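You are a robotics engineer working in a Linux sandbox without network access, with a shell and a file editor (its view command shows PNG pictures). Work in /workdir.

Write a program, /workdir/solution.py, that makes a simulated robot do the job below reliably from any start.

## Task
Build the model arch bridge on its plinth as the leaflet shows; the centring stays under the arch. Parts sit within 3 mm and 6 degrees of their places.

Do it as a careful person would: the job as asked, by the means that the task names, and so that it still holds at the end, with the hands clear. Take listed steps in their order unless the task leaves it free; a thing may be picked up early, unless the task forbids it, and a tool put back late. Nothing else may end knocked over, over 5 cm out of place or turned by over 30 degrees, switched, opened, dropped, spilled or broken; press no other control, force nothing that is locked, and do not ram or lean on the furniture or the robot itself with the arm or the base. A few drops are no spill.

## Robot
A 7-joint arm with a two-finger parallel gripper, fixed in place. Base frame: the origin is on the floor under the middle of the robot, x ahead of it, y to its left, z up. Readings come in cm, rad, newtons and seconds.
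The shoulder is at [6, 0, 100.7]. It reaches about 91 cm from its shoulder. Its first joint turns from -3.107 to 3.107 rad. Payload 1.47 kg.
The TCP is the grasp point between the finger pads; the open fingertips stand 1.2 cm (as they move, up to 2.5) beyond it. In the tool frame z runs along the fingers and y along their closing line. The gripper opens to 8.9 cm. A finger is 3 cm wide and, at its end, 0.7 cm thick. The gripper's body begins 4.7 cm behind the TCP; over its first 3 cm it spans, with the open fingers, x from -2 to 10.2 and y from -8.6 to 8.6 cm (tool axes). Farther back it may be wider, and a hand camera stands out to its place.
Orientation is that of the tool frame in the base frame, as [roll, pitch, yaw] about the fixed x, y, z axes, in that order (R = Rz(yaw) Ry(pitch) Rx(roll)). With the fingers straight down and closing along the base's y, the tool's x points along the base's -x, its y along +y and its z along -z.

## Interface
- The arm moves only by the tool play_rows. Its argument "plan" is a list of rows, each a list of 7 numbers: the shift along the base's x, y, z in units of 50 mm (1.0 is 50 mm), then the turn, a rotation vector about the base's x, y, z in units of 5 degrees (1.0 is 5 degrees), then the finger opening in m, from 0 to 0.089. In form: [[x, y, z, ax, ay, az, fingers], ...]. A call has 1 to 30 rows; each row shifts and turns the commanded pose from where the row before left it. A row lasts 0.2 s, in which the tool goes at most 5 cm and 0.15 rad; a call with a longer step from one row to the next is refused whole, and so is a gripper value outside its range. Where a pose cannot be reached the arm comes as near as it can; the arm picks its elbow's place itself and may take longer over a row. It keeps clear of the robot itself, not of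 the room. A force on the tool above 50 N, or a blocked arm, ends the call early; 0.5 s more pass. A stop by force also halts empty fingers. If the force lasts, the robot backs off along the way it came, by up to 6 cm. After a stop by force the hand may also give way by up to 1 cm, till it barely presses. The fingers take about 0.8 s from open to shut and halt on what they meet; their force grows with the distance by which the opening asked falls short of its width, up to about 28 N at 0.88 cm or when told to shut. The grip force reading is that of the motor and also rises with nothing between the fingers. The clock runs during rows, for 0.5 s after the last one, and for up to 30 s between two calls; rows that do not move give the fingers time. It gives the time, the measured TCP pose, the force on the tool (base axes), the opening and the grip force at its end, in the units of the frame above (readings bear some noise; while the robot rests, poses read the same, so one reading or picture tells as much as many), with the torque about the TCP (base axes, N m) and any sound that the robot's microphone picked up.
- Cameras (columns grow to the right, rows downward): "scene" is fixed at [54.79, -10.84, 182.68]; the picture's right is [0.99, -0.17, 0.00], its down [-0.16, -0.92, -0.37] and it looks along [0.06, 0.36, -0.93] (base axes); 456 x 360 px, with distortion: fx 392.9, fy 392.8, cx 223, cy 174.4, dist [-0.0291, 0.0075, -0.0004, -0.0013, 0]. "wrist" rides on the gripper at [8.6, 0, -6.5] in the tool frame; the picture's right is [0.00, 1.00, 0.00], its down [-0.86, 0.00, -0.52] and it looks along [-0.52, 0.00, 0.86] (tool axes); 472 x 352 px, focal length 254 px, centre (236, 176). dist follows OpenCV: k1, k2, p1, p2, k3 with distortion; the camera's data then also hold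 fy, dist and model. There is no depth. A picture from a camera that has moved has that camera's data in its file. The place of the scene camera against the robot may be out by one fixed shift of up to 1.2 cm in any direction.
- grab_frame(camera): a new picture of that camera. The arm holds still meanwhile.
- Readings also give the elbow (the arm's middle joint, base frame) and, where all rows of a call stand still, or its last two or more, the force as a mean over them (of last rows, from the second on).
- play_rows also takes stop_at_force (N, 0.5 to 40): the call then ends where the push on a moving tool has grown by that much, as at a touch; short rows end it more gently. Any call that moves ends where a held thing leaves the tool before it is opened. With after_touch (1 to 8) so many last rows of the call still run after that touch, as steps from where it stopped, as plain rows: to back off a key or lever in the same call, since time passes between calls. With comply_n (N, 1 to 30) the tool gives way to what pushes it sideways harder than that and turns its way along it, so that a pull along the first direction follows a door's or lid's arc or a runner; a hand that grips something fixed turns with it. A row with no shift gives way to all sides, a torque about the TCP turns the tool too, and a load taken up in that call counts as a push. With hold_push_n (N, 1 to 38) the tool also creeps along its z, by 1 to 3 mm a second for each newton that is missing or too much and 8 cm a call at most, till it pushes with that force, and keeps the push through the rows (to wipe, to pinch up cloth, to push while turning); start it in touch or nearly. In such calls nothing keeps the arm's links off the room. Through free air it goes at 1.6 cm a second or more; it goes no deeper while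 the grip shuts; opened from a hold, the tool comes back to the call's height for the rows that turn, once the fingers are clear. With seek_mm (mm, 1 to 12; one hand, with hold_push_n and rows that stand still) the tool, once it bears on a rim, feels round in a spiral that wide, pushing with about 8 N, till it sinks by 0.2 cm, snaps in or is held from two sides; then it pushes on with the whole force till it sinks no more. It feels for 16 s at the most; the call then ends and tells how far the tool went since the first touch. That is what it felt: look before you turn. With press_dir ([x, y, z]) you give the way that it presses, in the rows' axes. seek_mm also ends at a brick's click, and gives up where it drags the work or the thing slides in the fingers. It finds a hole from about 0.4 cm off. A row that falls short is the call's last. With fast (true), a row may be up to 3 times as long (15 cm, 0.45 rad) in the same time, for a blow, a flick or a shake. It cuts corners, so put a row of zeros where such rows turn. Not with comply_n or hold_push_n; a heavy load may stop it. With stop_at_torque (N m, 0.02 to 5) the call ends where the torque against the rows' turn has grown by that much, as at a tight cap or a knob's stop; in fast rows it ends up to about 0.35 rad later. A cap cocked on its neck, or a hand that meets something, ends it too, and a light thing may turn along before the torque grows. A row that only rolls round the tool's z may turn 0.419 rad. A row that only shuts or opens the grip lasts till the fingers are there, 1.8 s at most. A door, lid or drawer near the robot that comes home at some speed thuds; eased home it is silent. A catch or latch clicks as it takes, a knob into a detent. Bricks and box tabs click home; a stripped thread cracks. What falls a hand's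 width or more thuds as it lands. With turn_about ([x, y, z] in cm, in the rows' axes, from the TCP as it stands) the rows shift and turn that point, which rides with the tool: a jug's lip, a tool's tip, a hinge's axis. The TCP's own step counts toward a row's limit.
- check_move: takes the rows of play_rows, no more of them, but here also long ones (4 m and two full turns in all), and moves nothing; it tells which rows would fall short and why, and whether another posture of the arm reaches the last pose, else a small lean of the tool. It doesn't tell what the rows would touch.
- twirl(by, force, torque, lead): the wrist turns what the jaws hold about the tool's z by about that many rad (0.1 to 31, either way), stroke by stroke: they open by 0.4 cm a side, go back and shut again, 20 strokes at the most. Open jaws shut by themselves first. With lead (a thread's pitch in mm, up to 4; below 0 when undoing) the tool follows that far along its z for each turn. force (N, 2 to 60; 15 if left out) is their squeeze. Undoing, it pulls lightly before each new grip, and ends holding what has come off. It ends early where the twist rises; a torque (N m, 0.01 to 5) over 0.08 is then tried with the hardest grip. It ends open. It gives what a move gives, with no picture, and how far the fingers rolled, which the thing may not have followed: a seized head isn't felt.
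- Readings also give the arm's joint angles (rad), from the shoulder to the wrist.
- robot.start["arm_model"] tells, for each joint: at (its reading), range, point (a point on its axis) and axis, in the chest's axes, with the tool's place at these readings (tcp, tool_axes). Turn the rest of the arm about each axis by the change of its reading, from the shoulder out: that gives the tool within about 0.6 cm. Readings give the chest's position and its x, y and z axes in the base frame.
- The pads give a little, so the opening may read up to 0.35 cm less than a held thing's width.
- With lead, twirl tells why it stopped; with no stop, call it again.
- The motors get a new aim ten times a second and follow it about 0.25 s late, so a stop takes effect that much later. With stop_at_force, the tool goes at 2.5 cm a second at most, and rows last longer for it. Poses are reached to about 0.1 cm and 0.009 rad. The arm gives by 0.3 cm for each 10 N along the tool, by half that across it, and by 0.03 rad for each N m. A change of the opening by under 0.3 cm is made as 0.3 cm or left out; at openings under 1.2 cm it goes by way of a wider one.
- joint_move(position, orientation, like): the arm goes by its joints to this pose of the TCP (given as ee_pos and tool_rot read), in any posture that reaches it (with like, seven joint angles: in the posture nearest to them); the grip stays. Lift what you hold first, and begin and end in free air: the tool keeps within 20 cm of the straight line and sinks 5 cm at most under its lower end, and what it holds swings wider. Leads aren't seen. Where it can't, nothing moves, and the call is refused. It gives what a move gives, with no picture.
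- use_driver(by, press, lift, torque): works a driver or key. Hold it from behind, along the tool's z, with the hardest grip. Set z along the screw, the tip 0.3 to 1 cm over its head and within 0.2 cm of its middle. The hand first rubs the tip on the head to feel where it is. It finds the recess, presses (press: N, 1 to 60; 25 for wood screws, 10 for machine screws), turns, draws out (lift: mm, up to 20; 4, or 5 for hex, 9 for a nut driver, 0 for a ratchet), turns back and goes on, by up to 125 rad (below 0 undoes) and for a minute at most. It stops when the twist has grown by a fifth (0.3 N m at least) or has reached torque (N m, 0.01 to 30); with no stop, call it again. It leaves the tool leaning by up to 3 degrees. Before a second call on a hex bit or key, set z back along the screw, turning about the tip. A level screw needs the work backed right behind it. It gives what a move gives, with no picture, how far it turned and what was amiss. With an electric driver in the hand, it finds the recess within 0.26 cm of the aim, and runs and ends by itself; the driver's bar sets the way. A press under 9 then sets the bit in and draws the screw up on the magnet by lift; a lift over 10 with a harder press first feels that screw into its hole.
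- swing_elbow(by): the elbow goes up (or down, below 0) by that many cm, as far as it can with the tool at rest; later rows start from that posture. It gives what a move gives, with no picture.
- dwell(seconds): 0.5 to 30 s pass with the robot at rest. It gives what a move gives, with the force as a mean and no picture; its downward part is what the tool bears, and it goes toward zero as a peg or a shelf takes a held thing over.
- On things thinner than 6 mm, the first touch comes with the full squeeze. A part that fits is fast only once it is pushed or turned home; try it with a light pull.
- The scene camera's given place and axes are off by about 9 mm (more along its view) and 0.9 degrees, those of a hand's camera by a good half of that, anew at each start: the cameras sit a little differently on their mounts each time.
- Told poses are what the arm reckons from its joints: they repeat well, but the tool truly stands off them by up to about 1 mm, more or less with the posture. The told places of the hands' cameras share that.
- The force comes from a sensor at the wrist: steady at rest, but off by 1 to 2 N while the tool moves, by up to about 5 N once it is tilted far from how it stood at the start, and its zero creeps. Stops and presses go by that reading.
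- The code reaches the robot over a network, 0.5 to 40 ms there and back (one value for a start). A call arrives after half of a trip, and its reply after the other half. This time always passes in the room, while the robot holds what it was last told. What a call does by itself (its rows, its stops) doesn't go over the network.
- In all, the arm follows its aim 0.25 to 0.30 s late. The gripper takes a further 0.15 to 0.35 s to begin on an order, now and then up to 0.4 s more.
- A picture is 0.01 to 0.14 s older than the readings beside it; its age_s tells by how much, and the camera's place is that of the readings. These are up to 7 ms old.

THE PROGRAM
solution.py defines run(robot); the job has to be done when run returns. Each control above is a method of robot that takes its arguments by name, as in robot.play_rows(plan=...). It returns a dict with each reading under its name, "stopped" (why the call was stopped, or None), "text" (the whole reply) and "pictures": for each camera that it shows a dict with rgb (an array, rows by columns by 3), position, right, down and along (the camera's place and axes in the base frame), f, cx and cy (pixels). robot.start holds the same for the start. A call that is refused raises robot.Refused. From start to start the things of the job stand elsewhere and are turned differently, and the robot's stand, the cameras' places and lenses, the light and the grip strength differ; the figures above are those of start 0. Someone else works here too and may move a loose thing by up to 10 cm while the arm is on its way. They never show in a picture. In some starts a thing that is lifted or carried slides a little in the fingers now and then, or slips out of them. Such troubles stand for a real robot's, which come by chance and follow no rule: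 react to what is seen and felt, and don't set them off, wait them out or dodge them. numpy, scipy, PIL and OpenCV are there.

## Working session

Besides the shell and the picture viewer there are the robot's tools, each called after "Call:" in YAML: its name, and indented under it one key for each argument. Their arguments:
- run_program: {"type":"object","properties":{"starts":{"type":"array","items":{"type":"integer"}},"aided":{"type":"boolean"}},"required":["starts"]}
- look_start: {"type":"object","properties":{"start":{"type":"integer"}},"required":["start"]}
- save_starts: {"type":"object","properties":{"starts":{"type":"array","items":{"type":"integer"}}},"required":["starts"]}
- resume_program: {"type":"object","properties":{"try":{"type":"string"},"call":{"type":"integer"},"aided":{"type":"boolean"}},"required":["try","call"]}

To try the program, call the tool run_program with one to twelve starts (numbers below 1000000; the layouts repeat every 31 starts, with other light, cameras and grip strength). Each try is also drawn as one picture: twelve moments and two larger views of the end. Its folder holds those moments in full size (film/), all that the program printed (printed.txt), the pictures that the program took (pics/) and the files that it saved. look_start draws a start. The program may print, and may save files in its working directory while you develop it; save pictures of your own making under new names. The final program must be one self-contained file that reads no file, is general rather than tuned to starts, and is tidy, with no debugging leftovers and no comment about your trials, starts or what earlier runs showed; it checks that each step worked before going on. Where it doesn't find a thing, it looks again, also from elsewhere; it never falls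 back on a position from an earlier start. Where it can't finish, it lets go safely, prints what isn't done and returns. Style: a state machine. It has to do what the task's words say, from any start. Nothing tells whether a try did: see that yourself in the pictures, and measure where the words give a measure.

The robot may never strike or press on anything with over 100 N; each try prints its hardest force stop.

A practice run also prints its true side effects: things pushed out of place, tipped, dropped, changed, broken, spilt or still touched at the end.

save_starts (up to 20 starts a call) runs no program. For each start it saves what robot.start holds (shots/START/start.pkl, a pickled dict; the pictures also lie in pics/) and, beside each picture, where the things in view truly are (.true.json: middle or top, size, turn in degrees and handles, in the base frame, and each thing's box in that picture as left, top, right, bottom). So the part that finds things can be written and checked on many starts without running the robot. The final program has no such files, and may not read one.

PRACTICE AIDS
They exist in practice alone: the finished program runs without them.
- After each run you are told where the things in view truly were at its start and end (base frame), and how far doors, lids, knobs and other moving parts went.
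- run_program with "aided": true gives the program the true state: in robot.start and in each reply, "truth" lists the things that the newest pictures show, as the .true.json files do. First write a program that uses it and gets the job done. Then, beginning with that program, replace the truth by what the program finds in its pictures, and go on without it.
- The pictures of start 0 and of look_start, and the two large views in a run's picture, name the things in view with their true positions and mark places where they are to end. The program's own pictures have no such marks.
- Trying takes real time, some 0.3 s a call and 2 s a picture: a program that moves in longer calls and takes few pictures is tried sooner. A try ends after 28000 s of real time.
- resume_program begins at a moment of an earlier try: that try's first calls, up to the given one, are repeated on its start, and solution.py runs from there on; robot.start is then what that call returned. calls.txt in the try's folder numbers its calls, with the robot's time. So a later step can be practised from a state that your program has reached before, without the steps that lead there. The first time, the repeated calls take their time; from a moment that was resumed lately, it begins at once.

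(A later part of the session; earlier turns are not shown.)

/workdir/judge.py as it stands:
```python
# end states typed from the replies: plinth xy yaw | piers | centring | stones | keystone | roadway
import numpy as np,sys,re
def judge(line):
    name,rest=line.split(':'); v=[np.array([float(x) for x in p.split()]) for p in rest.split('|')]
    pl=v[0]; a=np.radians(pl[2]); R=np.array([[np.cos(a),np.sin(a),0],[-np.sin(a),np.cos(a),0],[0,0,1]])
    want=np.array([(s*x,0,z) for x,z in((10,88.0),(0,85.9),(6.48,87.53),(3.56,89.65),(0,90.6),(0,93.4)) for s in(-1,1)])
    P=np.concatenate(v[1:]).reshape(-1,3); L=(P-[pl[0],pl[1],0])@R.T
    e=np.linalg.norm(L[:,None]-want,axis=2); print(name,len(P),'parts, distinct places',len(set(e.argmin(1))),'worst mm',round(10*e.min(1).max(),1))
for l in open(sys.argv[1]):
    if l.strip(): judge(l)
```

Call:
run_program:
  starts: [500053,500055,500056,500057,500058,500059,500060,500061,500062,500063,500064,500065]
  aided: false

```text
start 500053: the program ran to its end; ended at 1484 s after 1096 calls; force stops 0; side effects: none; picture: runs/041_start500053/film.png
truly, at the start (base frame, cm): bridge pier middle [29.6, 55.8, 86.8], turned 25.0 degrees; bridge pier middle [74.7, 21.7, 86.8], turned -128.0 degrees; arch centring middle [23.7, 50.6, 84.7], turned -42.0 degrees; arch stone middle [14.8, 49.3, 82.9], turned 74.0 degrees; arch stone middle [23.1, 42.7, 82.9], turned 43.0 degrees; arch stone middle [55.1, 15.9, 82.9], turned 175.0 degrees; arch stone middle [65.8, 11.2, 82.9], turned -160.0 degrees; keystone middle [63.3, 19.3, 83.1], turned 173.0 degrees; roadway middle [34.3, 26.5, 82.4], turned -44.0 degrees; bridge plinth middle [43.5, 35.7, 82.3], turned -45.0 degrees; model board middle [41.4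, 33.6, 80.7], turned -45.0 degrees; bridge leaflet middle [59.0, 51.2, 93.3], turned -45.0 degrees
truly, at the end (base frame, cm): bridge pier middle [50.6, 28.6, 88.0], turned -45.0 degrees; bridge pier middle [36.5, 42.9, 88.0], turned 134.0 degrees; arch centring middle [43.6, 35.7, 85.9], turned -46.0 degrees; arch stone middle [46.1, 33.2, 89.7], turned 134.0 degrees; arch stone middle [41.1, 38.3, 89.6], turned 135.0 degrees; arch stone middle [39.0, 40.4, 87.5], turned 135.0 degrees; arch stone middle [48.2, 31.2, 87.6], turned 135.0 degrees; keystone middle [43.6, 35.9, 90.6], turned 135.0 degrees; roadway middle [43.6, 35.7, 93.4], turned -45.0 degrees; model board middle [41.4, 33.6, 80.7], turned -45.0 degrees; bridge plinth middle [43.5, 35.7, 82.3], turned -45.0 degrees; bridge leaflet middle [59.0, 51.2, 93.3], turned -45.0 degrees
truly, parts that move: label printer print key slides from 0 (shut) to 3 (open) mm: -0 at the start, -0 to -0 on the way, -0 at the end
take: the arch stone doesn't come up
line_up: the arm was stopped (the held thing left the tool; the commanded pose is now the measured one)
line_up: the arm was stopped (the held thing left the tool; the commanded pose is now the measured one)
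The keystone has slid in the fingers and is taken anew.
The bridge stands.

start 500055: the program ran to its end; ended at 855 s after 620 calls; force stops 0; side effects: none; picture: runs/041_start500055/film.png
truly, at the start (base frame, cm): bridge pier middle [43.3, 36.4, 86.8], turned 48.0 degrees; bridge pier middle [87.3, 6.2, 85.3], turned -53.0 degrees; arch centring middle [37.8, 29.3, 84.7], turned -42.0 degrees; arch stone middle [30.3, 23.1, 82.9], turned 13.0 degrees; arch stone middle [35.3, 16.3, 82.9], turned 134.0 degrees; arch stone middle [69.2, -1.9, 82.9], turned -44.0 degrees; arch stone middle [82.5, -12.9, 81.8], turned -50.0 degrees; keystone middle [69.1, -18.5, 83.1], turned -132.0 degrees; roadway middle [48.4, 5.3, 82.4], turned -44.0 degrees; model board middle [55.5, 12.4, 80.7], turned -45.0 degrees; bridge plinth middle [57.6, 14.5, 82.3], turned -45.0 degrees
truly, at the end (base frame, cm): bridge pier middle [50.6, 21.7, 88.0], turned 135.0 degrees; bridge pier middle [64.8, 7.4, 88.0], turned -45.0 degrees; arch centring middle [57.6, 14.5, 85.9], turned -45.0 degrees; arch stone middle [60.2, 12.1, 89.7], turned -45.0 degrees; arch stone middle [62.3, 10.0, 87.5], turned 135.0 degrees; arch stone middle [55.3, 17.2, 89.6], turned -45.0 degrees; arch stone middle [53.1, 19.1, 87.5], turned 135.0 degrees; keystone middle [57.7, 14.5, 90.6], turned -45.0 degrees; roadway middle [57.7, 14.6, 93.4], turned -45.0 degrees; model board middle [55.5, 12.4, 80.7], turned -45.0 degrees; bridge plinth middle [57.7, 14.5, 82.3], turned -45.0 degrees; bridge leaflet middle [73.2, 30.0, 93.3], turned -45.0 degrees
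truly, parts that move: label printer print key slides from 0 (shut) to 3 (open) mm: -0 at the start, -0 to -0 on the way, -0 at the end
approach: a part is no longer where it was
The bridge stands.

start 500056: the program ran to its end; ended at 1119 s after 827 calls; force stops 0; side effects: none; picture: runs/041_start500056/film.png
truly, at the start (base frame, cm): bridge pier middle [35.1, 53.7, 86.8], turned -130.0 degrees; bridge pier middle [80.7, 25.4, 82.2], turned -7.0 degrees; arch centring middle [27.2, 47.0, 84.7], turned -42.0 degrees; arch stone middle [19.8, 40.9, 82.9], turned 60.0 degrees; arch stone middle [23.6, 33.9, 82.9], turned 65.0 degrees; arch stone middle [56.4, 13.2, 82.9], turned 26.0 degrees; arch stone middle [63.9, 3.3, 82.9], turned -102.0 degrees; keystone middle [67.9, 14.3, 83.1], turned 156.0 degrees; roadway middle [37.8, 23.0, 82.4], turned -44.0 degrees; bridge plinth middle [47.0, 32.2, 82.3], turned -45.0 degrees; model board middle [44.9, 30.1, 80.7], turned -45.0 degrees; loan card middle [30.4, 72.8, 80.1], turned -135.0 degrees
truly, at the end (base frame, cm): bridge pier middle [39.9, 39.4, 88.0], turned 135.0 degrees; bridge pier middle [54.1, 25.1, 88.0], turned -46.0 degrees; arch centring middle [47.1, 32.2, 85.9], turned -46.0 degrees; arch stone middle [51.6, 27.7, 87.6], turned 134.0 degrees; arch stone middle [49.6, 29.8, 89.7], turned 134.0 degrees; arch stone middle [42.5, 36.9, 87.5], turned 135.0 degrees; arch stone middle [44.6, 34.9, 89.6], turned -45.0 degrees; keystone middle [47.1, 32.4, 90.6], turned 135.0 degrees; roadway middle [47.0, 32.3, 93.4], turned -45.0 degrees; model board middle [44.9, 30.1, 80.7], turned -45.0 degrees; bridge plinth middle [47.0, 32.3, 82.3], turned -45.0 degrees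; bridge leaflet middle [62.6, 47.7, 93.3], turned -45.0 degrees
truly, parts that move: label printer print key slides from 0 (shut) to 3 (open) mm: -0 at the start, -0 to -0 on the way, -0 at the end; label printer r key slides from 0 (shut) to 3 (open) mm: -0 at the start, -0 to -0 on the way, -0 at the end
The bridge stands.

start 500057: the program ran to its end; ended at 1178 s after 900 calls; force stops 0; side effects: none; picture: runs/041_start500057/film.png
truly, at the start (base frame, cm): bridge pier middle [32.0, 59.3, 86.8], turned -51.0 degrees; bridge pier middle [73.0, 14.4, 86.8], turned 178.0 degrees; arch centring middle [24.5, 51.7, 84.7], turned -44.0 degrees; arch stone middle [17.7, 43.8, 82.9], turned -51.0 degrees; arch stone middle [25.3, 36.9, 82.9], turned -73.0 degrees; arch stone middle [54.9, 9.5, 82.9], turned -173.0 degrees; arch stone middle [60.2, -1.3, 82.9], turned 147.0 degrees; keystone middle [68.0, 3.1, 82.5], turned -136.0 degrees; roadway middle [37.8, 23.0, 82.4], turned -44.0 degrees
truly, at the end (base frame, cm): bridge pier middle [40.1, 39.3, 88.0], turned 134.0 degrees; bridge pier middle [54.2, 25.1, 88.0], turned -46.0 degrees; arch centring middle [47.2, 32.2, 85.9], turned -46.0 degrees; arch stone middle [42.7, 36.8, 87.5], turned 134.0 degrees; arch stone middle [51.7, 27.6, 87.6], turned -46.0 degrees; arch stone middle [44.7, 34.7, 89.6], turned 135.0 degrees; arch stone middle [49.6, 29.7, 89.7], turned 134.0 degrees; keystone middle [47.2, 32.2, 90.6], turned -46.0 degrees; roadway middle [47.1, 32.1, 93.4], turned -45.0 degrees; model board middle [44.9, 30.1, 80.7], turned -45.0 degrees; bridge plinth middle [47.1, 32.2, 82.3], turned -46.0 degrees; bridge leaflet middle [62.6, 47.7, 93.3], turned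 -45.0 degrees
truly, parts that move: label printer print key slides from 0 (shut) to 3 (open) mm: -0 at the start, -0 to -0 on the way, -0 at the end
take: the fingers haven't closed properly on the arch stone
approach: a part is no longer where it was
The bridge stands.

start 500058: the program ran to its end; ended at 871 s after 646 calls; force stops 0; side effects: none; picture: runs/041_start500058/film.png
truly, at the start (base frame, cm): bridge pier middle [46.4, 51.6, 86.8], turned -112.0 degrees; bridge pier middle [90.9, 11.0, 86.8], turned -97.0 degrees; arch centring middle [41.4, 40.0, 84.7], turned -42.0 degrees; arch stone middle [31.8, 36.8, 82.9], turned -51.0 degrees; arch stone middle [39.5, 28.8, 82.9], turned 25.0 degrees; arch stone middle [71.9, -4.3, 82.9], turned -46.0 degrees; arch stone middle [74.3, 6.7, 82.9], turned -144.0 degrees; keystone middle [78.8, -0.6, 83.1], turned -106.0 degrees; roadway middle [52.0, 15.9, 82.4], turned -44.0 degrees; model board middle [59.0, 23.0, 80.7], turned -45.0 degrees; bridge plinth middle [61.2, 25.1, 82.3], turned -45.0 degrees
truly, at the end (base frame, cm): bridge pier middle [54.2, 32.4, 88.0], turned 135.0 degrees; bridge pier middle [68.3, 18.1, 88.0], turned -45.0 degrees; arch centring middle [61.2, 25.2, 85.9], turned -45.0 degrees; arch stone middle [56.7, 29.8, 87.5], turned 135.0 degrees; arch stone middle [65.8, 20.7, 87.5], turned -45.0 degrees; arch stone middle [58.7, 27.8, 89.7], turned 135.0 degrees; arch stone middle [63.8, 22.8, 89.6], turned 135.0 degrees; keystone middle [61.3, 25.4, 90.6], turned -45.0 degrees; roadway middle [61.3, 25.3, 93.4], turned -45.0 degrees; model board middle [59.0, 23.0, 80.7], turned -45.0 degrees; bridge plinth middle [61.2, 25.3, 82.3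], turned -45.0 degrees; bridge leaflet middle [76.7, 40.6, 93.3], turned -45.0 degrees
truly, parts that move: label printer print key slides from 0 (shut) to 3 (open) mm: -0 at the start, -0 to -0 on the way, -0 at the end
The bridge stands.

start 500059: the program ran to its end; ended at 1092 s after 785 calls; force stops 0; side effects: none; picture: runs/041_start500059/film.png
truly, at the start (base frame, cm): bridge pier middle [53.8, 44.9, 86.8], turned 134.0 degrees; bridge pier middle [95.8, 12.6, 85.3], turned 161.0 degrees; arch centring middle [41.4, 40.0, 84.7], turned -42.0 degrees; arch stone middle [30.5, 36.8, 82.9], turned 114.0 degrees; arch stone middle [44.2, 45.9, 82.9], turned 140.0 degrees; arch stone middle [80.3, -2.3, 82.9], turned -32.0 degrees; arch stone middle [74.5, -11.6, 82.4], turned -129.0 degrees; keystone middle [69.9, 4.4, 83.1], turned -49.0 degrees; roadway middle [52.0, 15.9, 82.4], turned -44.0 degrees; bridge plinth middle [61.2, 25.1, 82.3], turned -45.0 degrees; model board middle [59.0, 23.0, 80.7], turned -45.0 degrees; loan card middle [44.5, 65.8, 80.1], turned -135.0 degrees; bridge leaflet middle [76.7, 40.6, 93.3], turned -45.0 degrees
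truly, at the end (base frame, cm): bridge pier middle [68.2, 17.9, 88.0], turned -46.0 degrees; bridge pier middle [54.1, 32.2, 88.0], turned 134.0 degrees; arch centring middle [61.2, 25.1, 85.9], turned -46.0 degrees; arch stone middle [56.6, 29.7, 87.5], turned 134.0 degrees; arch stone middle [58.7, 27.7, 89.7], turned 134.0 degrees; arch stone middle [63.7, 22.6, 89.7], turned -46.0 degrees; arch stone middle [65.7, 20.5, 87.5], turned 134.0 degrees; keystone middle [61.3, 25.2, 90.6], turned -46.0 degrees; roadway middle [61.1, 25.1, 93.4], turned -45.0 degrees; bridge plinth middle [61.2, 25.1, 82.3], turned -46.0 degrees; model board middle [59.0, 23.0, 80.7], turned -45.0 degrees; bridge leaflet middle [76.7, 40.6, 93.3], turned -45.0 degrees
truly, parts that move: label printer print key slides from 0 (shut) to 3 (open) mm: -0 at the start, -0 to -0 on the way, -0 at the end
The bridge stands.

start 500060: the program ran to its end; ended at 1117 s after 848 calls; force stops 0; side effects: none; picture: runs/041_start500060/film.png
truly, at the start (base frame, cm): bridge pier middle [37.3, 49.6, 86.8], turned 135.0 degrees; bridge pier middle [70.8, 20.9, 86.8], turned -44.0 degrees; arch centring middle [30.8, 43.5, 84.7], turned -42.0 degrees; arch stone middle [18.9, 37.8, 82.9], turned -124.0 degrees; arch stone middle [29.1, 34.6, 82.9], turned -153.0 degrees; arch stone middle [56.2, 5.3, 82.9], turned -42.0 degrees; arch stone middle [65.6, -2.5, 82.9], turned 82.0 degrees; keystone middle [67.5, 6.2, 83.1], turned -120.0 degrees; roadway middle [41.4, 19.4, 82.4], turned -44.0 degrees; bridge plinth middle [50.6, 28.6, 82.3], turned -45.0 degrees; model board middle [48.4, 26.5, 80.7], turned -45.0 degrees
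truly, at the end (base frame, cm): bridge pier middle [43.4, 35.8, 88.0], turned 134.0 degrees; bridge pier middle [57.5, 21.5, 88.0], turned -45.0 degrees; arch centring middle [50.5, 28.7, 85.9], turned -45.0 degrees; arch stone middle [48.0, 31.2, 89.7], turned -45.0 degrees; arch stone middle [45.9, 33.3, 87.5], turned -46.0 degrees; arch stone middle [55.0, 24.1, 87.5], turned -46.0 degrees; arch stone middle [52.9, 26.1, 89.6], turned 134.0 degrees; keystone middle [50.5, 28.6, 90.6], turned -46.0 degrees; roadway middle [50.4, 28.7, 93.4], turned -45.0 degrees; model board middle [48.4, 26.5, 80.7], turned -45.0 degrees; bridge plinth middle [50.4, 28.6, 82.3], turned -45.0 degrees; bridge leaflet middle [66.1, 44.2, 93.3], turned -45.0 degrees
truly, parts that move: label printer print key slides from 0 (shut) to 3 (open) mm: -0 at the start, -0 to -0 on the way, -0 at the end
line_up: the arm was stopped (the held thing left the tool; the commanded pose is now the measured one)
The arch stone has slid in the fingers and is taken anew.
approach: a part is no longer where it was
The bridge stands.

start 500061: the program ran to its end; ended at 1117 s after 806 calls; force stops 0; side effects: none; picture: runs/041_start500061/film.png
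truly, at the start (base frame, cm): bridge pier middle [49.1, 52.0, 86.8], turned 135.0 degrees; bridge pier middle [95.7, 7.9, 86.2], turned 149.0 degrees; arch centring middle [42.9, 44.5, 84.7], turned 125.0 degrees; arch stone middle [33.4, 37.1, 82.9], turned 38.0 degrees; arch stone middle [41.4, 34.3, 82.9], turned -48.0 degrees; arch stone middle [67.7, 3.5, 82.9], turned 69.0 degrees; arch stone middle [76.0, 8.0, 82.9], turned 126.0 degrees; keystone middle [84.4, 5.0, 83.1], turned 133.0 degrees; roadway middle [55.5, 19.4, 82.4], turned -44.0 degrees
truly, at the end (base frame, cm): bridge pier middle [71.9, 21.7, 88.0], turned -45.0 degrees; bridge pier middle [57.7, 35.9, 88.0], turned 135.0 degrees; arch centring middle [64.8, 28.9, 85.9], turned 135.0 degrees; arch stone middle [67.4, 26.3, 89.6], turned -45.0 degrees; arch stone middle [69.4, 24.2, 87.5], turned -45.0 degrees; arch stone middle [60.3, 33.4, 87.6], turned 135.0 degrees; arch stone middle [62.3, 31.3, 89.7], turned 135.0 degrees; keystone middle [64.8, 28.9, 90.6], turned 135.0 degrees; roadway middle [64.8, 28.9, 93.4], turned -45.0 degrees; model board middle [62.6, 26.5, 80.7], turned -45.0 degrees; bridge plinth middle [64.8, 28.8, 82.3], turned -45.0 degrees; bridge leaflet middle [80.2, 44.2, 93.3], turned -45.0 degrees
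truly, parts that move: label printer print key slides from 0 (shut) to 3 (open) mm: -0 at the start, -0 to -0 on the way, -0 at the end
approach: a part is no longer where it was
The bridge stands.

start 500062: the program ran to its end; ended at 941 s after 733 calls; force stops 0; side effects: none; picture: runs/041_start500062/film.png
truly, at the start (base frame, cm): bridge pier middle [68.3, 19.9, 86.8], turned -90.0 degrees; bridge pier middle [68.4, -26.8, 86.8], turned -70.0 degrees; arch centring middle [58.0, 25.1, 84.7], turned -101.0 degrees; arch stone middle [45.5, 28.0, 82.9], turned -17.0 degrees; arch stone middle [50.2, 17.3, 82.9], turned -12.0 degrees; arch stone middle [55.8, -33.9, 82.9], turned 0.0 degrees; arch stone middle [62.0, -36.0, 82.3], turned 178.0 degrees; keystone middle [57.5, -21.2, 83.1], turned -74.0 degrees; roadway middle [48.0, -0.5, 82.4], turned -89.0 degrees; model board middle [58.0, -0.5, 80.7], turned -90.0 degrees; bridge plinth middle [61.0, -0.5, 82.3], turned -90.0 degrees
truly, at the end (base frame, cm): bridge pier middle [60.9, 9.5, 88.0], turned 90.0 degrees; bridge pier middle [60.9, -10.6, 88.0], turned -90.0 degrees; arch centring middle [60.9, -0.6, 85.9], turned -90.0 degrees; arch stone middle [60.9, 3.0, 89.6], turned -90.0 degrees; arch stone middle [60.9, 5.9, 87.5], turned 90.0 degrees; arch stone middle [60.9, -7.0, 87.6], turned -90.0 degrees; arch stone middle [60.9, -4.1, 89.7], turned 90.0 degrees; keystone middle [60.9, -0.5, 90.6], turned -90.0 degrees; roadway middle [60.9, -0.5, 93.4], turned -90.0 degrees; model board middle [58.0, -0.5, 80.7], turned -90.0 degrees; bridge plinth middle [60.9, -0.5, 82.3], turned -90.0 degrees; bridge leaflet middle [83.0, -0.5, 93.3], turned -90.0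 degrees
truly, parts that move: label printer print key slides from 0 (shut) to 3 (open) mm: -0 at the start, -0 to -0 on the way, -0 at the end
approach: a part is no longer where it was
The bridge stands.

start 500063: the program ran to its end; ended at 951 s after 684 calls; force stops 0; side effects: none; picture: runs/041_start500063/film.png
truly, at the start (base frame, cm): bridge pier middle [48.6, 52.8, 86.8], turned -170.0 degrees; bridge pier middle [87.2, 11.9, 86.8], turned -169.0 degrees; arch centring middle [41.2, 42.2, 84.7], turned -51.0 degrees; arch stone middle [31.8, 36.8, 82.9], turned -51.0 degrees; arch stone middle [38.0, 31.7, 82.9], turned -21.0 degrees; arch stone middle [66.8, 1.8, 82.9], turned -42.0 degrees; arch stone middle [87.4, -0.9, 82.2], turned 55.0 degrees; keystone middle [72.5, -1.7, 83.1], turned -161.0 degrees; roadway middle [52.0, 15.9, 82.4], turned -44.0 degrees
truly, at the end (base frame, cm): bridge pier middle [68.2, 18.0, 88.0], turned -45.0 degrees; bridge pier middle [54.1, 32.3, 88.0], turned 134.0 degrees; arch centring middle [61.1, 25.2, 85.9], turned -46.0 degrees; arch stone middle [56.7, 29.8, 87.5], turned 134.0 degrees; arch stone middle [58.8, 27.8, 89.7], turned -45.0 degrees; arch stone middle [63.7, 22.7, 89.6], turned -46.0 degrees; arch stone middle [65.7, 20.6, 87.5], turned -46.0 degrees; keystone middle [61.3, 25.2, 90.6], turned 134.0 degrees; roadway middle [61.1, 25.1, 93.4], turned -45.0 degrees; model board middle [59.0, 23.0, 80.7], turned -45.0 degrees; bridge plinth middle [61.2, 25.1, 82.3], turned -46.0 degrees; bridge leaflet middle [76.7, 40.6, 93.3], turned -45.0 degrees
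truly, parts that move: label printer print key slides from 0 (shut) to 3 (open) mm: -0 at the start, -0 to -0 on the way, -0 at the end
The bridge stands.

start 500064: the program ran to its end; ended at 942 s after 684 calls; force stops 0; side effects: none; picture: runs/041_start500064/film.png
truly, at the start (base frame, cm): bridge pier middle [41.9, 50.1, 86.8], turned 137.0 degrees; bridge pier middle [85.9, 14.2, 86.1], turned -160.0 degrees; arch centring middle [34.3, 40.0, 84.7], turned -42.0 degrees; arch stone middle [24.7, 36.8, 82.9], turned -51.0 degrees; arch stone middle [32.7, 29.6, 82.9], turned -62.0 degrees; arch stone middle [67.7, 10.7, 82.9], turned -152.0 degrees; arch stone middle [70.6, -0.5, 82.9], turned 171.0 degrees; keystone middle [78.6, 3.6, 83.1], turned 130.0 degrees; roadway middle [44.9, 15.9, 82.4], turned -44.0 degrees; model board middle [52.0, 23.0, 80.7], turned -45.0 degrees; bridge plinth middle [54.1, 25.1, 82.3], turned -45.0 degrees
truly, at the end (base frame, cm): bridge pier middle [61.3, 18.1, 88.0], turned -45.0 degrees; bridge pier middle [47.1, 32.3, 88.0], turned 135.0 degrees; arch centring middle [54.2, 25.3, 85.9], turned -45.0 degrees; arch stone middle [58.8, 20.7, 87.5], turned -45.0 degrees; arch stone middle [49.7, 29.9, 87.6], turned 135.0 degrees; arch stone middle [51.7, 27.8, 89.7], turned 135.0 degrees; arch stone middle [56.7, 22.7, 89.6], turned 135.0 degrees; keystone middle [54.3, 25.3, 90.6], turned 135.0 degrees; roadway middle [54.3, 25.2, 93.4], turned -45.0 degrees; model board middle [52.0, 23.0, 80.7], turned -45.0 degrees; bridge plinth middle [54.2, 25.2, 82.3], turned -45.0 degrees; bridge leaflet middle [69.6, 40.6, 93.3], turned -45.0 degrees
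truly, parts that move: label printer print key slides from 0 (shut) to 3 (open) mm: -0 at the start, -0 to -0 on the way, -0 at the end
line_up: the arm was stopped (the held thing left the tool; the commanded pose is now the measured one)
The bridge stands.

start 500065: the program ran to its end; ended at 883 s after 671 calls; force stops 0; side effects: none; picture: runs/041_start500065/film.png
truly, at the start (base frame, cm): bridge pier middle [42.1, 52.5, 86.8], turned 119.0 degrees; bridge pier middle [80.3, 14.1, 86.8], turned -98.0 degrees; arch centring middle [32.8, 48.5, 84.7], turned -28.0 degrees; arch stone middle [24.7, 43.8, 82.9], turned -51.0 degrees; arch stone middle [30.8, 37.8, 82.9], turned -48.0 degrees; arch stone middle [59.8, 8.8, 82.9], turned -42.0 degrees; arch stone middle [63.8, 2.0, 82.9], turned 101.0 degrees; keystone middle [65.5, 15.3, 83.1], turned 43.0 degrees; roadway middle [44.9, 23.0, 82.4], turned -44.0 degrees
truly, at the end (base frame, cm): bridge pier middle [47.0, 39.3, 88.0], turned 134.0 degrees; bridge pier middle [61.1, 25.0, 88.0], turned -45.0 degrees; arch centring middle [54.0, 32.2, 85.9], turned -46.0 degrees; arch stone middle [58.6, 27.6, 87.5], turned -46.0 degrees; arch stone middle [49.5, 36.7, 87.6], turned 134.0 degrees; arch stone middle [51.6, 34.7, 89.7], turned -46.0 degrees; arch stone middle [56.5, 29.6, 89.6], turned 134.0 degrees; keystone middle [54.0, 32.2, 90.6], turned 134.0 degrees; roadway middle [54.1, 32.1, 93.4], turned -45.0 degrees; bridge plinth middle [54.0, 32.1, 82.3], turned -46.0 degrees; model board middle [52.0, 30.1, 80.7], turned -45.0 degrees; bridge leaflet middle [69.6, 47.7, 93.3], turned -45.0 degrees
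truly, parts that move: label printer print key slides from 0 (shut) to 3 (open) mm: -0 at the start, -0 to -0 on the way, -0 at the end
The bridge stands.
```

```bash
cd /workdir; cat > ends041.txt <<'E'
500053: 43.5 35.7 -45 | 50.6 28.6 88.0 36.5 42.9 88.0 43.6 35.7 85.9 46.1 33.2 89.7 41.1 38.3 89.6 39.0 40.4 87.5 48.2 31.2 87.6 43.6 35.9 90.6 43.6 35.7 93.4
500055: 57.7 14.5 -45 | 50.6 21.7 88.0 64.8 7.4 88.0 57.6 14.5 85.9 60.2 12.1 89.7 62.3 10.0 87.5 55.3 17.2 89.6 53.1 19.1 87.5 57.7 14.5 90.6 57.7 14.6 93.4
500056: 47.0 32.3 -45 | 39.9 39.4 88.0 54.1 25.1 88.0 47.1 32.2 85.9 51.6 27.7 87.6 49.6 29.8 89.7 42.5 36.9 87.5 44.6 34.9 89.6 47.1 32.4 90.6 47.0 32.3 93.4
500057: 47.1 32.2 -46 | 40.1 39.3 88.0 54.2 25.1 88.0 47.2 32.2 85.9 42.7 36.8 87.5 51.7 27.6 87.6 44.7 34.7 89.6 49.6 29.7 89.7 47.2 32.2 90.6 47.1 32.1 93.4
500058: 61.2 25.3 -45 | 54.2 32.4 88.0 68.3 18.1 88.0 61.2 25.2 85.9 56.7 29.8 87.5 65.8 20.7 87.5 58.7 27.8 89.7 63.8 22.8 89.6 61.3 25.4 90.6 61.3 25.3 93.4
500059: 61.2 25.1 -46 | 68.2 17.9 88.0 54.1 32.2 88.0 61.2 25.1 85.9 56.6 29.7 87.5 58.7 27.7 89.7 63.7 22.6 89.7 65.7 20.5 87.5 61.3 25.2 90.6 61.1 25.1 93.4
500060: 50.4 28.6 -45 | 43.4 35.8 88.0 57.5 21.5 88.0 50.5 28.7 85.9 48.0 31.2 89.7 45.9 33.3 87.5 55.0 24.1 87.5 52.9 26.1 89.6 50.5 28.6 90.6 50.4 28.7 93.4
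500061: 64.8 28.8 -45 | 71.9 21.7 88.0 57.7 35.9 88.0 64.8 28.9 85.9 67.4 26.3 89.6 69.4 24.2 87.5 60.3 33.4 87.6 62.3 31.3 89.7 64.8 28.9 90.6 64.8 28.9 93.4
500062: 60.9 -0.5 -90 | 60.9 9.5 88.0 60.9 -10.6 88.0 60.9 -0.6 85.9 60.9 3.0 89.6 60.9 5.9 87.5 60.9 -7.0 87.6 60.9 -4.1 89.7 60.9 -0.5 90.6 60.9 -0.5 93.4
500063: 61.2 25.1 -46 | 68.2 18.0 88.0 54.1 32.3 88.0 61.1 25.2 85.9 56.7 29.8 87.5 58.8 27.8 89.7 63.7 22.7 89.6 65.7 20.6 87.5 61.3 25.2 90.6 61.1 25.1 93.4
500064: 54.2 25.2 -45 | 61.3 18.1 88.0 47.1 32.3 88.0 54.2 25.3 85.9 58.8 20.7 87.5 49.7 29.9 87.6 51.7 27.8 89.7 56.7 22.7 89.6 54.3 25.3 90.6 54.3 25.2 93.4
500065: 54.0 32.1 -46 | 47.0 39.3 88.0 61.1 25.0 88.0 54.0 32.2 85.9 58.6 27.6 87.5 49.5 36.7 87.6 51.6 34.7 89.7 56.5 29.6 89.6 54.0 32.2 90.6 54.1 32.1 93.4
E
python judge.py ends041.txt; cmp solution.py runs/041_start500065/solution.py && echo same
python - <<'E'
import cv2,glob,numpy as np
ims=[]
for d in sorted(glob.glob('runs/041_*')):
    im=cv2.imread(sorted(glob.glob(d+'/film/*'))[-1]); print(d[-6:],sorted(glob.glob(d+'/film/*'))[-1].split('/')[-1],im.shape)
    im=cv2.resize(im,(456,360)); cv2.putText(im,d[-6:],(5,22),0,.7,(0,255,255),2); ims.append(im)
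cv2.imwrite('v/m.png',np.vstack([np.hstack(ims[i:i+4]) for i in(0,4,8)]))
E
grep -niE "start[s]? [0-9]|trial|debug|earlier run|TODO" solution.py; sed -n 1,22p solution.py
```

```text
500053 9 parts, distinct places 9 worst mm 2.2
500055 9 parts, distinct places 9 worst mm 2.2
500056 9 parts, distinct places 9 worst mm 1.5
500057 9 parts, distinct places 9 worst mm 1.8
500058 9 parts, distinct places 9 worst mm 1.4
500059 9 parts, distinct places 9 worst mm 1.8
500060 9 parts, distinct places 9 worst mm 1.5
500061 9 parts, distinct places 9 worst mm 1.1
500062 9 parts, distinct places 9 worst mm 1.0
500063 9 parts, distinct places 9 worst mm 1.7
500064 9 parts, distinct places 9 worst mm 1.6
500065 9 parts, distinct places 9 worst mm 1.9
same
500053 11_1484s.png (400, 640, 3)
500055 11_855s.png (400, 640, 3)
500056 11_1119s.png (400, 640, 3)
500057 11_1178s.png (400, 640, 3)
500058 11_871s.png (400, 640, 3)
500059 11_1092s.png (400, 640, 3)
500060 11_1117s.png (400, 640, 3)
500061 11_1117s.png (400, 640, 3)
500062 11_941s.png (400, 640, 3)
500063 11_951s.png (400, 640, 3)
500064 11_942s.png (400, 640, 3)
500065 11_883s.png (400, 640, 3)
"""Builds the model arch bridge on its plinth.

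Lengths are in cm and angles in rad; a pose is a 4 x 4 matrix.  The "site" frame lies on the board under
the middle of the plinth as first found, with x along the bridge, y towards the leaflet and z up.
"""
import functools
import itertools

import cv2
import numpy as np
from scipy.linalg import block_diag
from scipy.optimize import linear_sum_assignment
from scipy.sparse.csgraph import dijkstra
from scipy.spatial import ConvexHull
from scipy.spatial.transform import Rotation

DEG = np.pi / 180
X, Y, Z = np.eye(3)


# ---------------------------------------------------------------- poses
```

View /workdir/v/m.png

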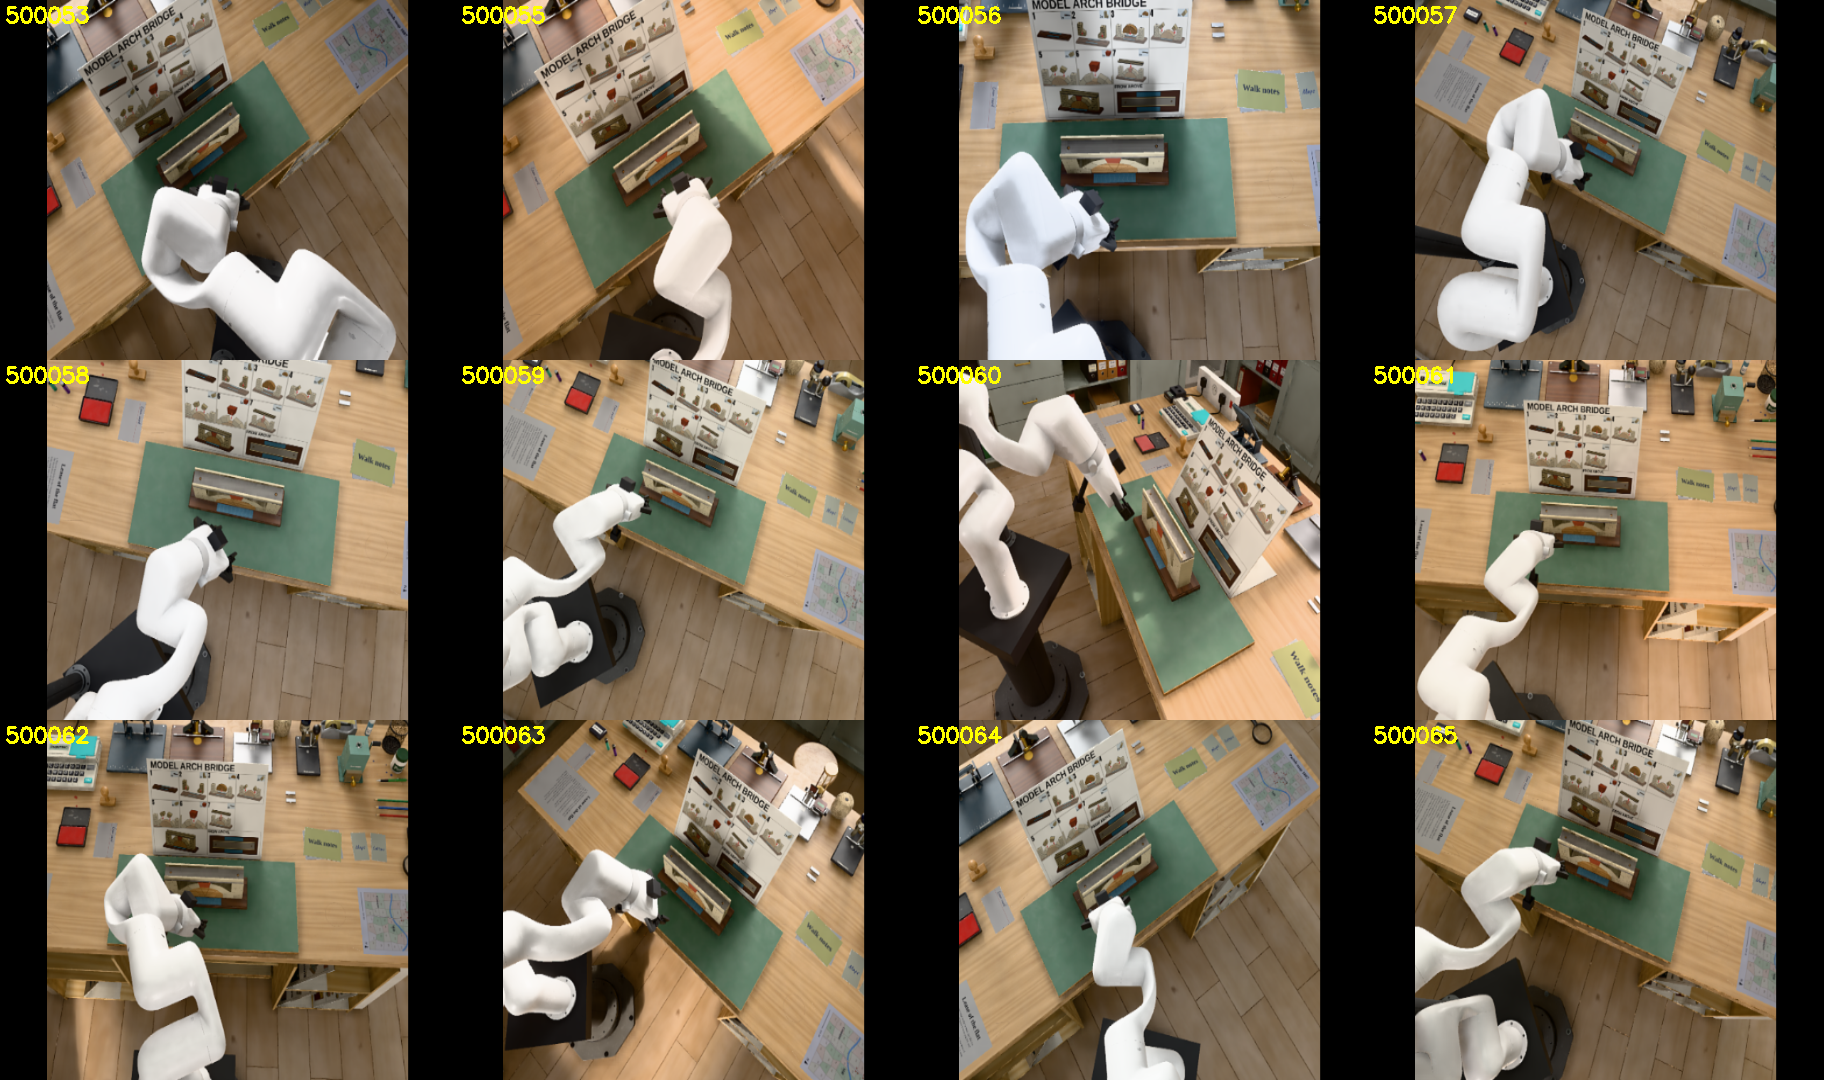

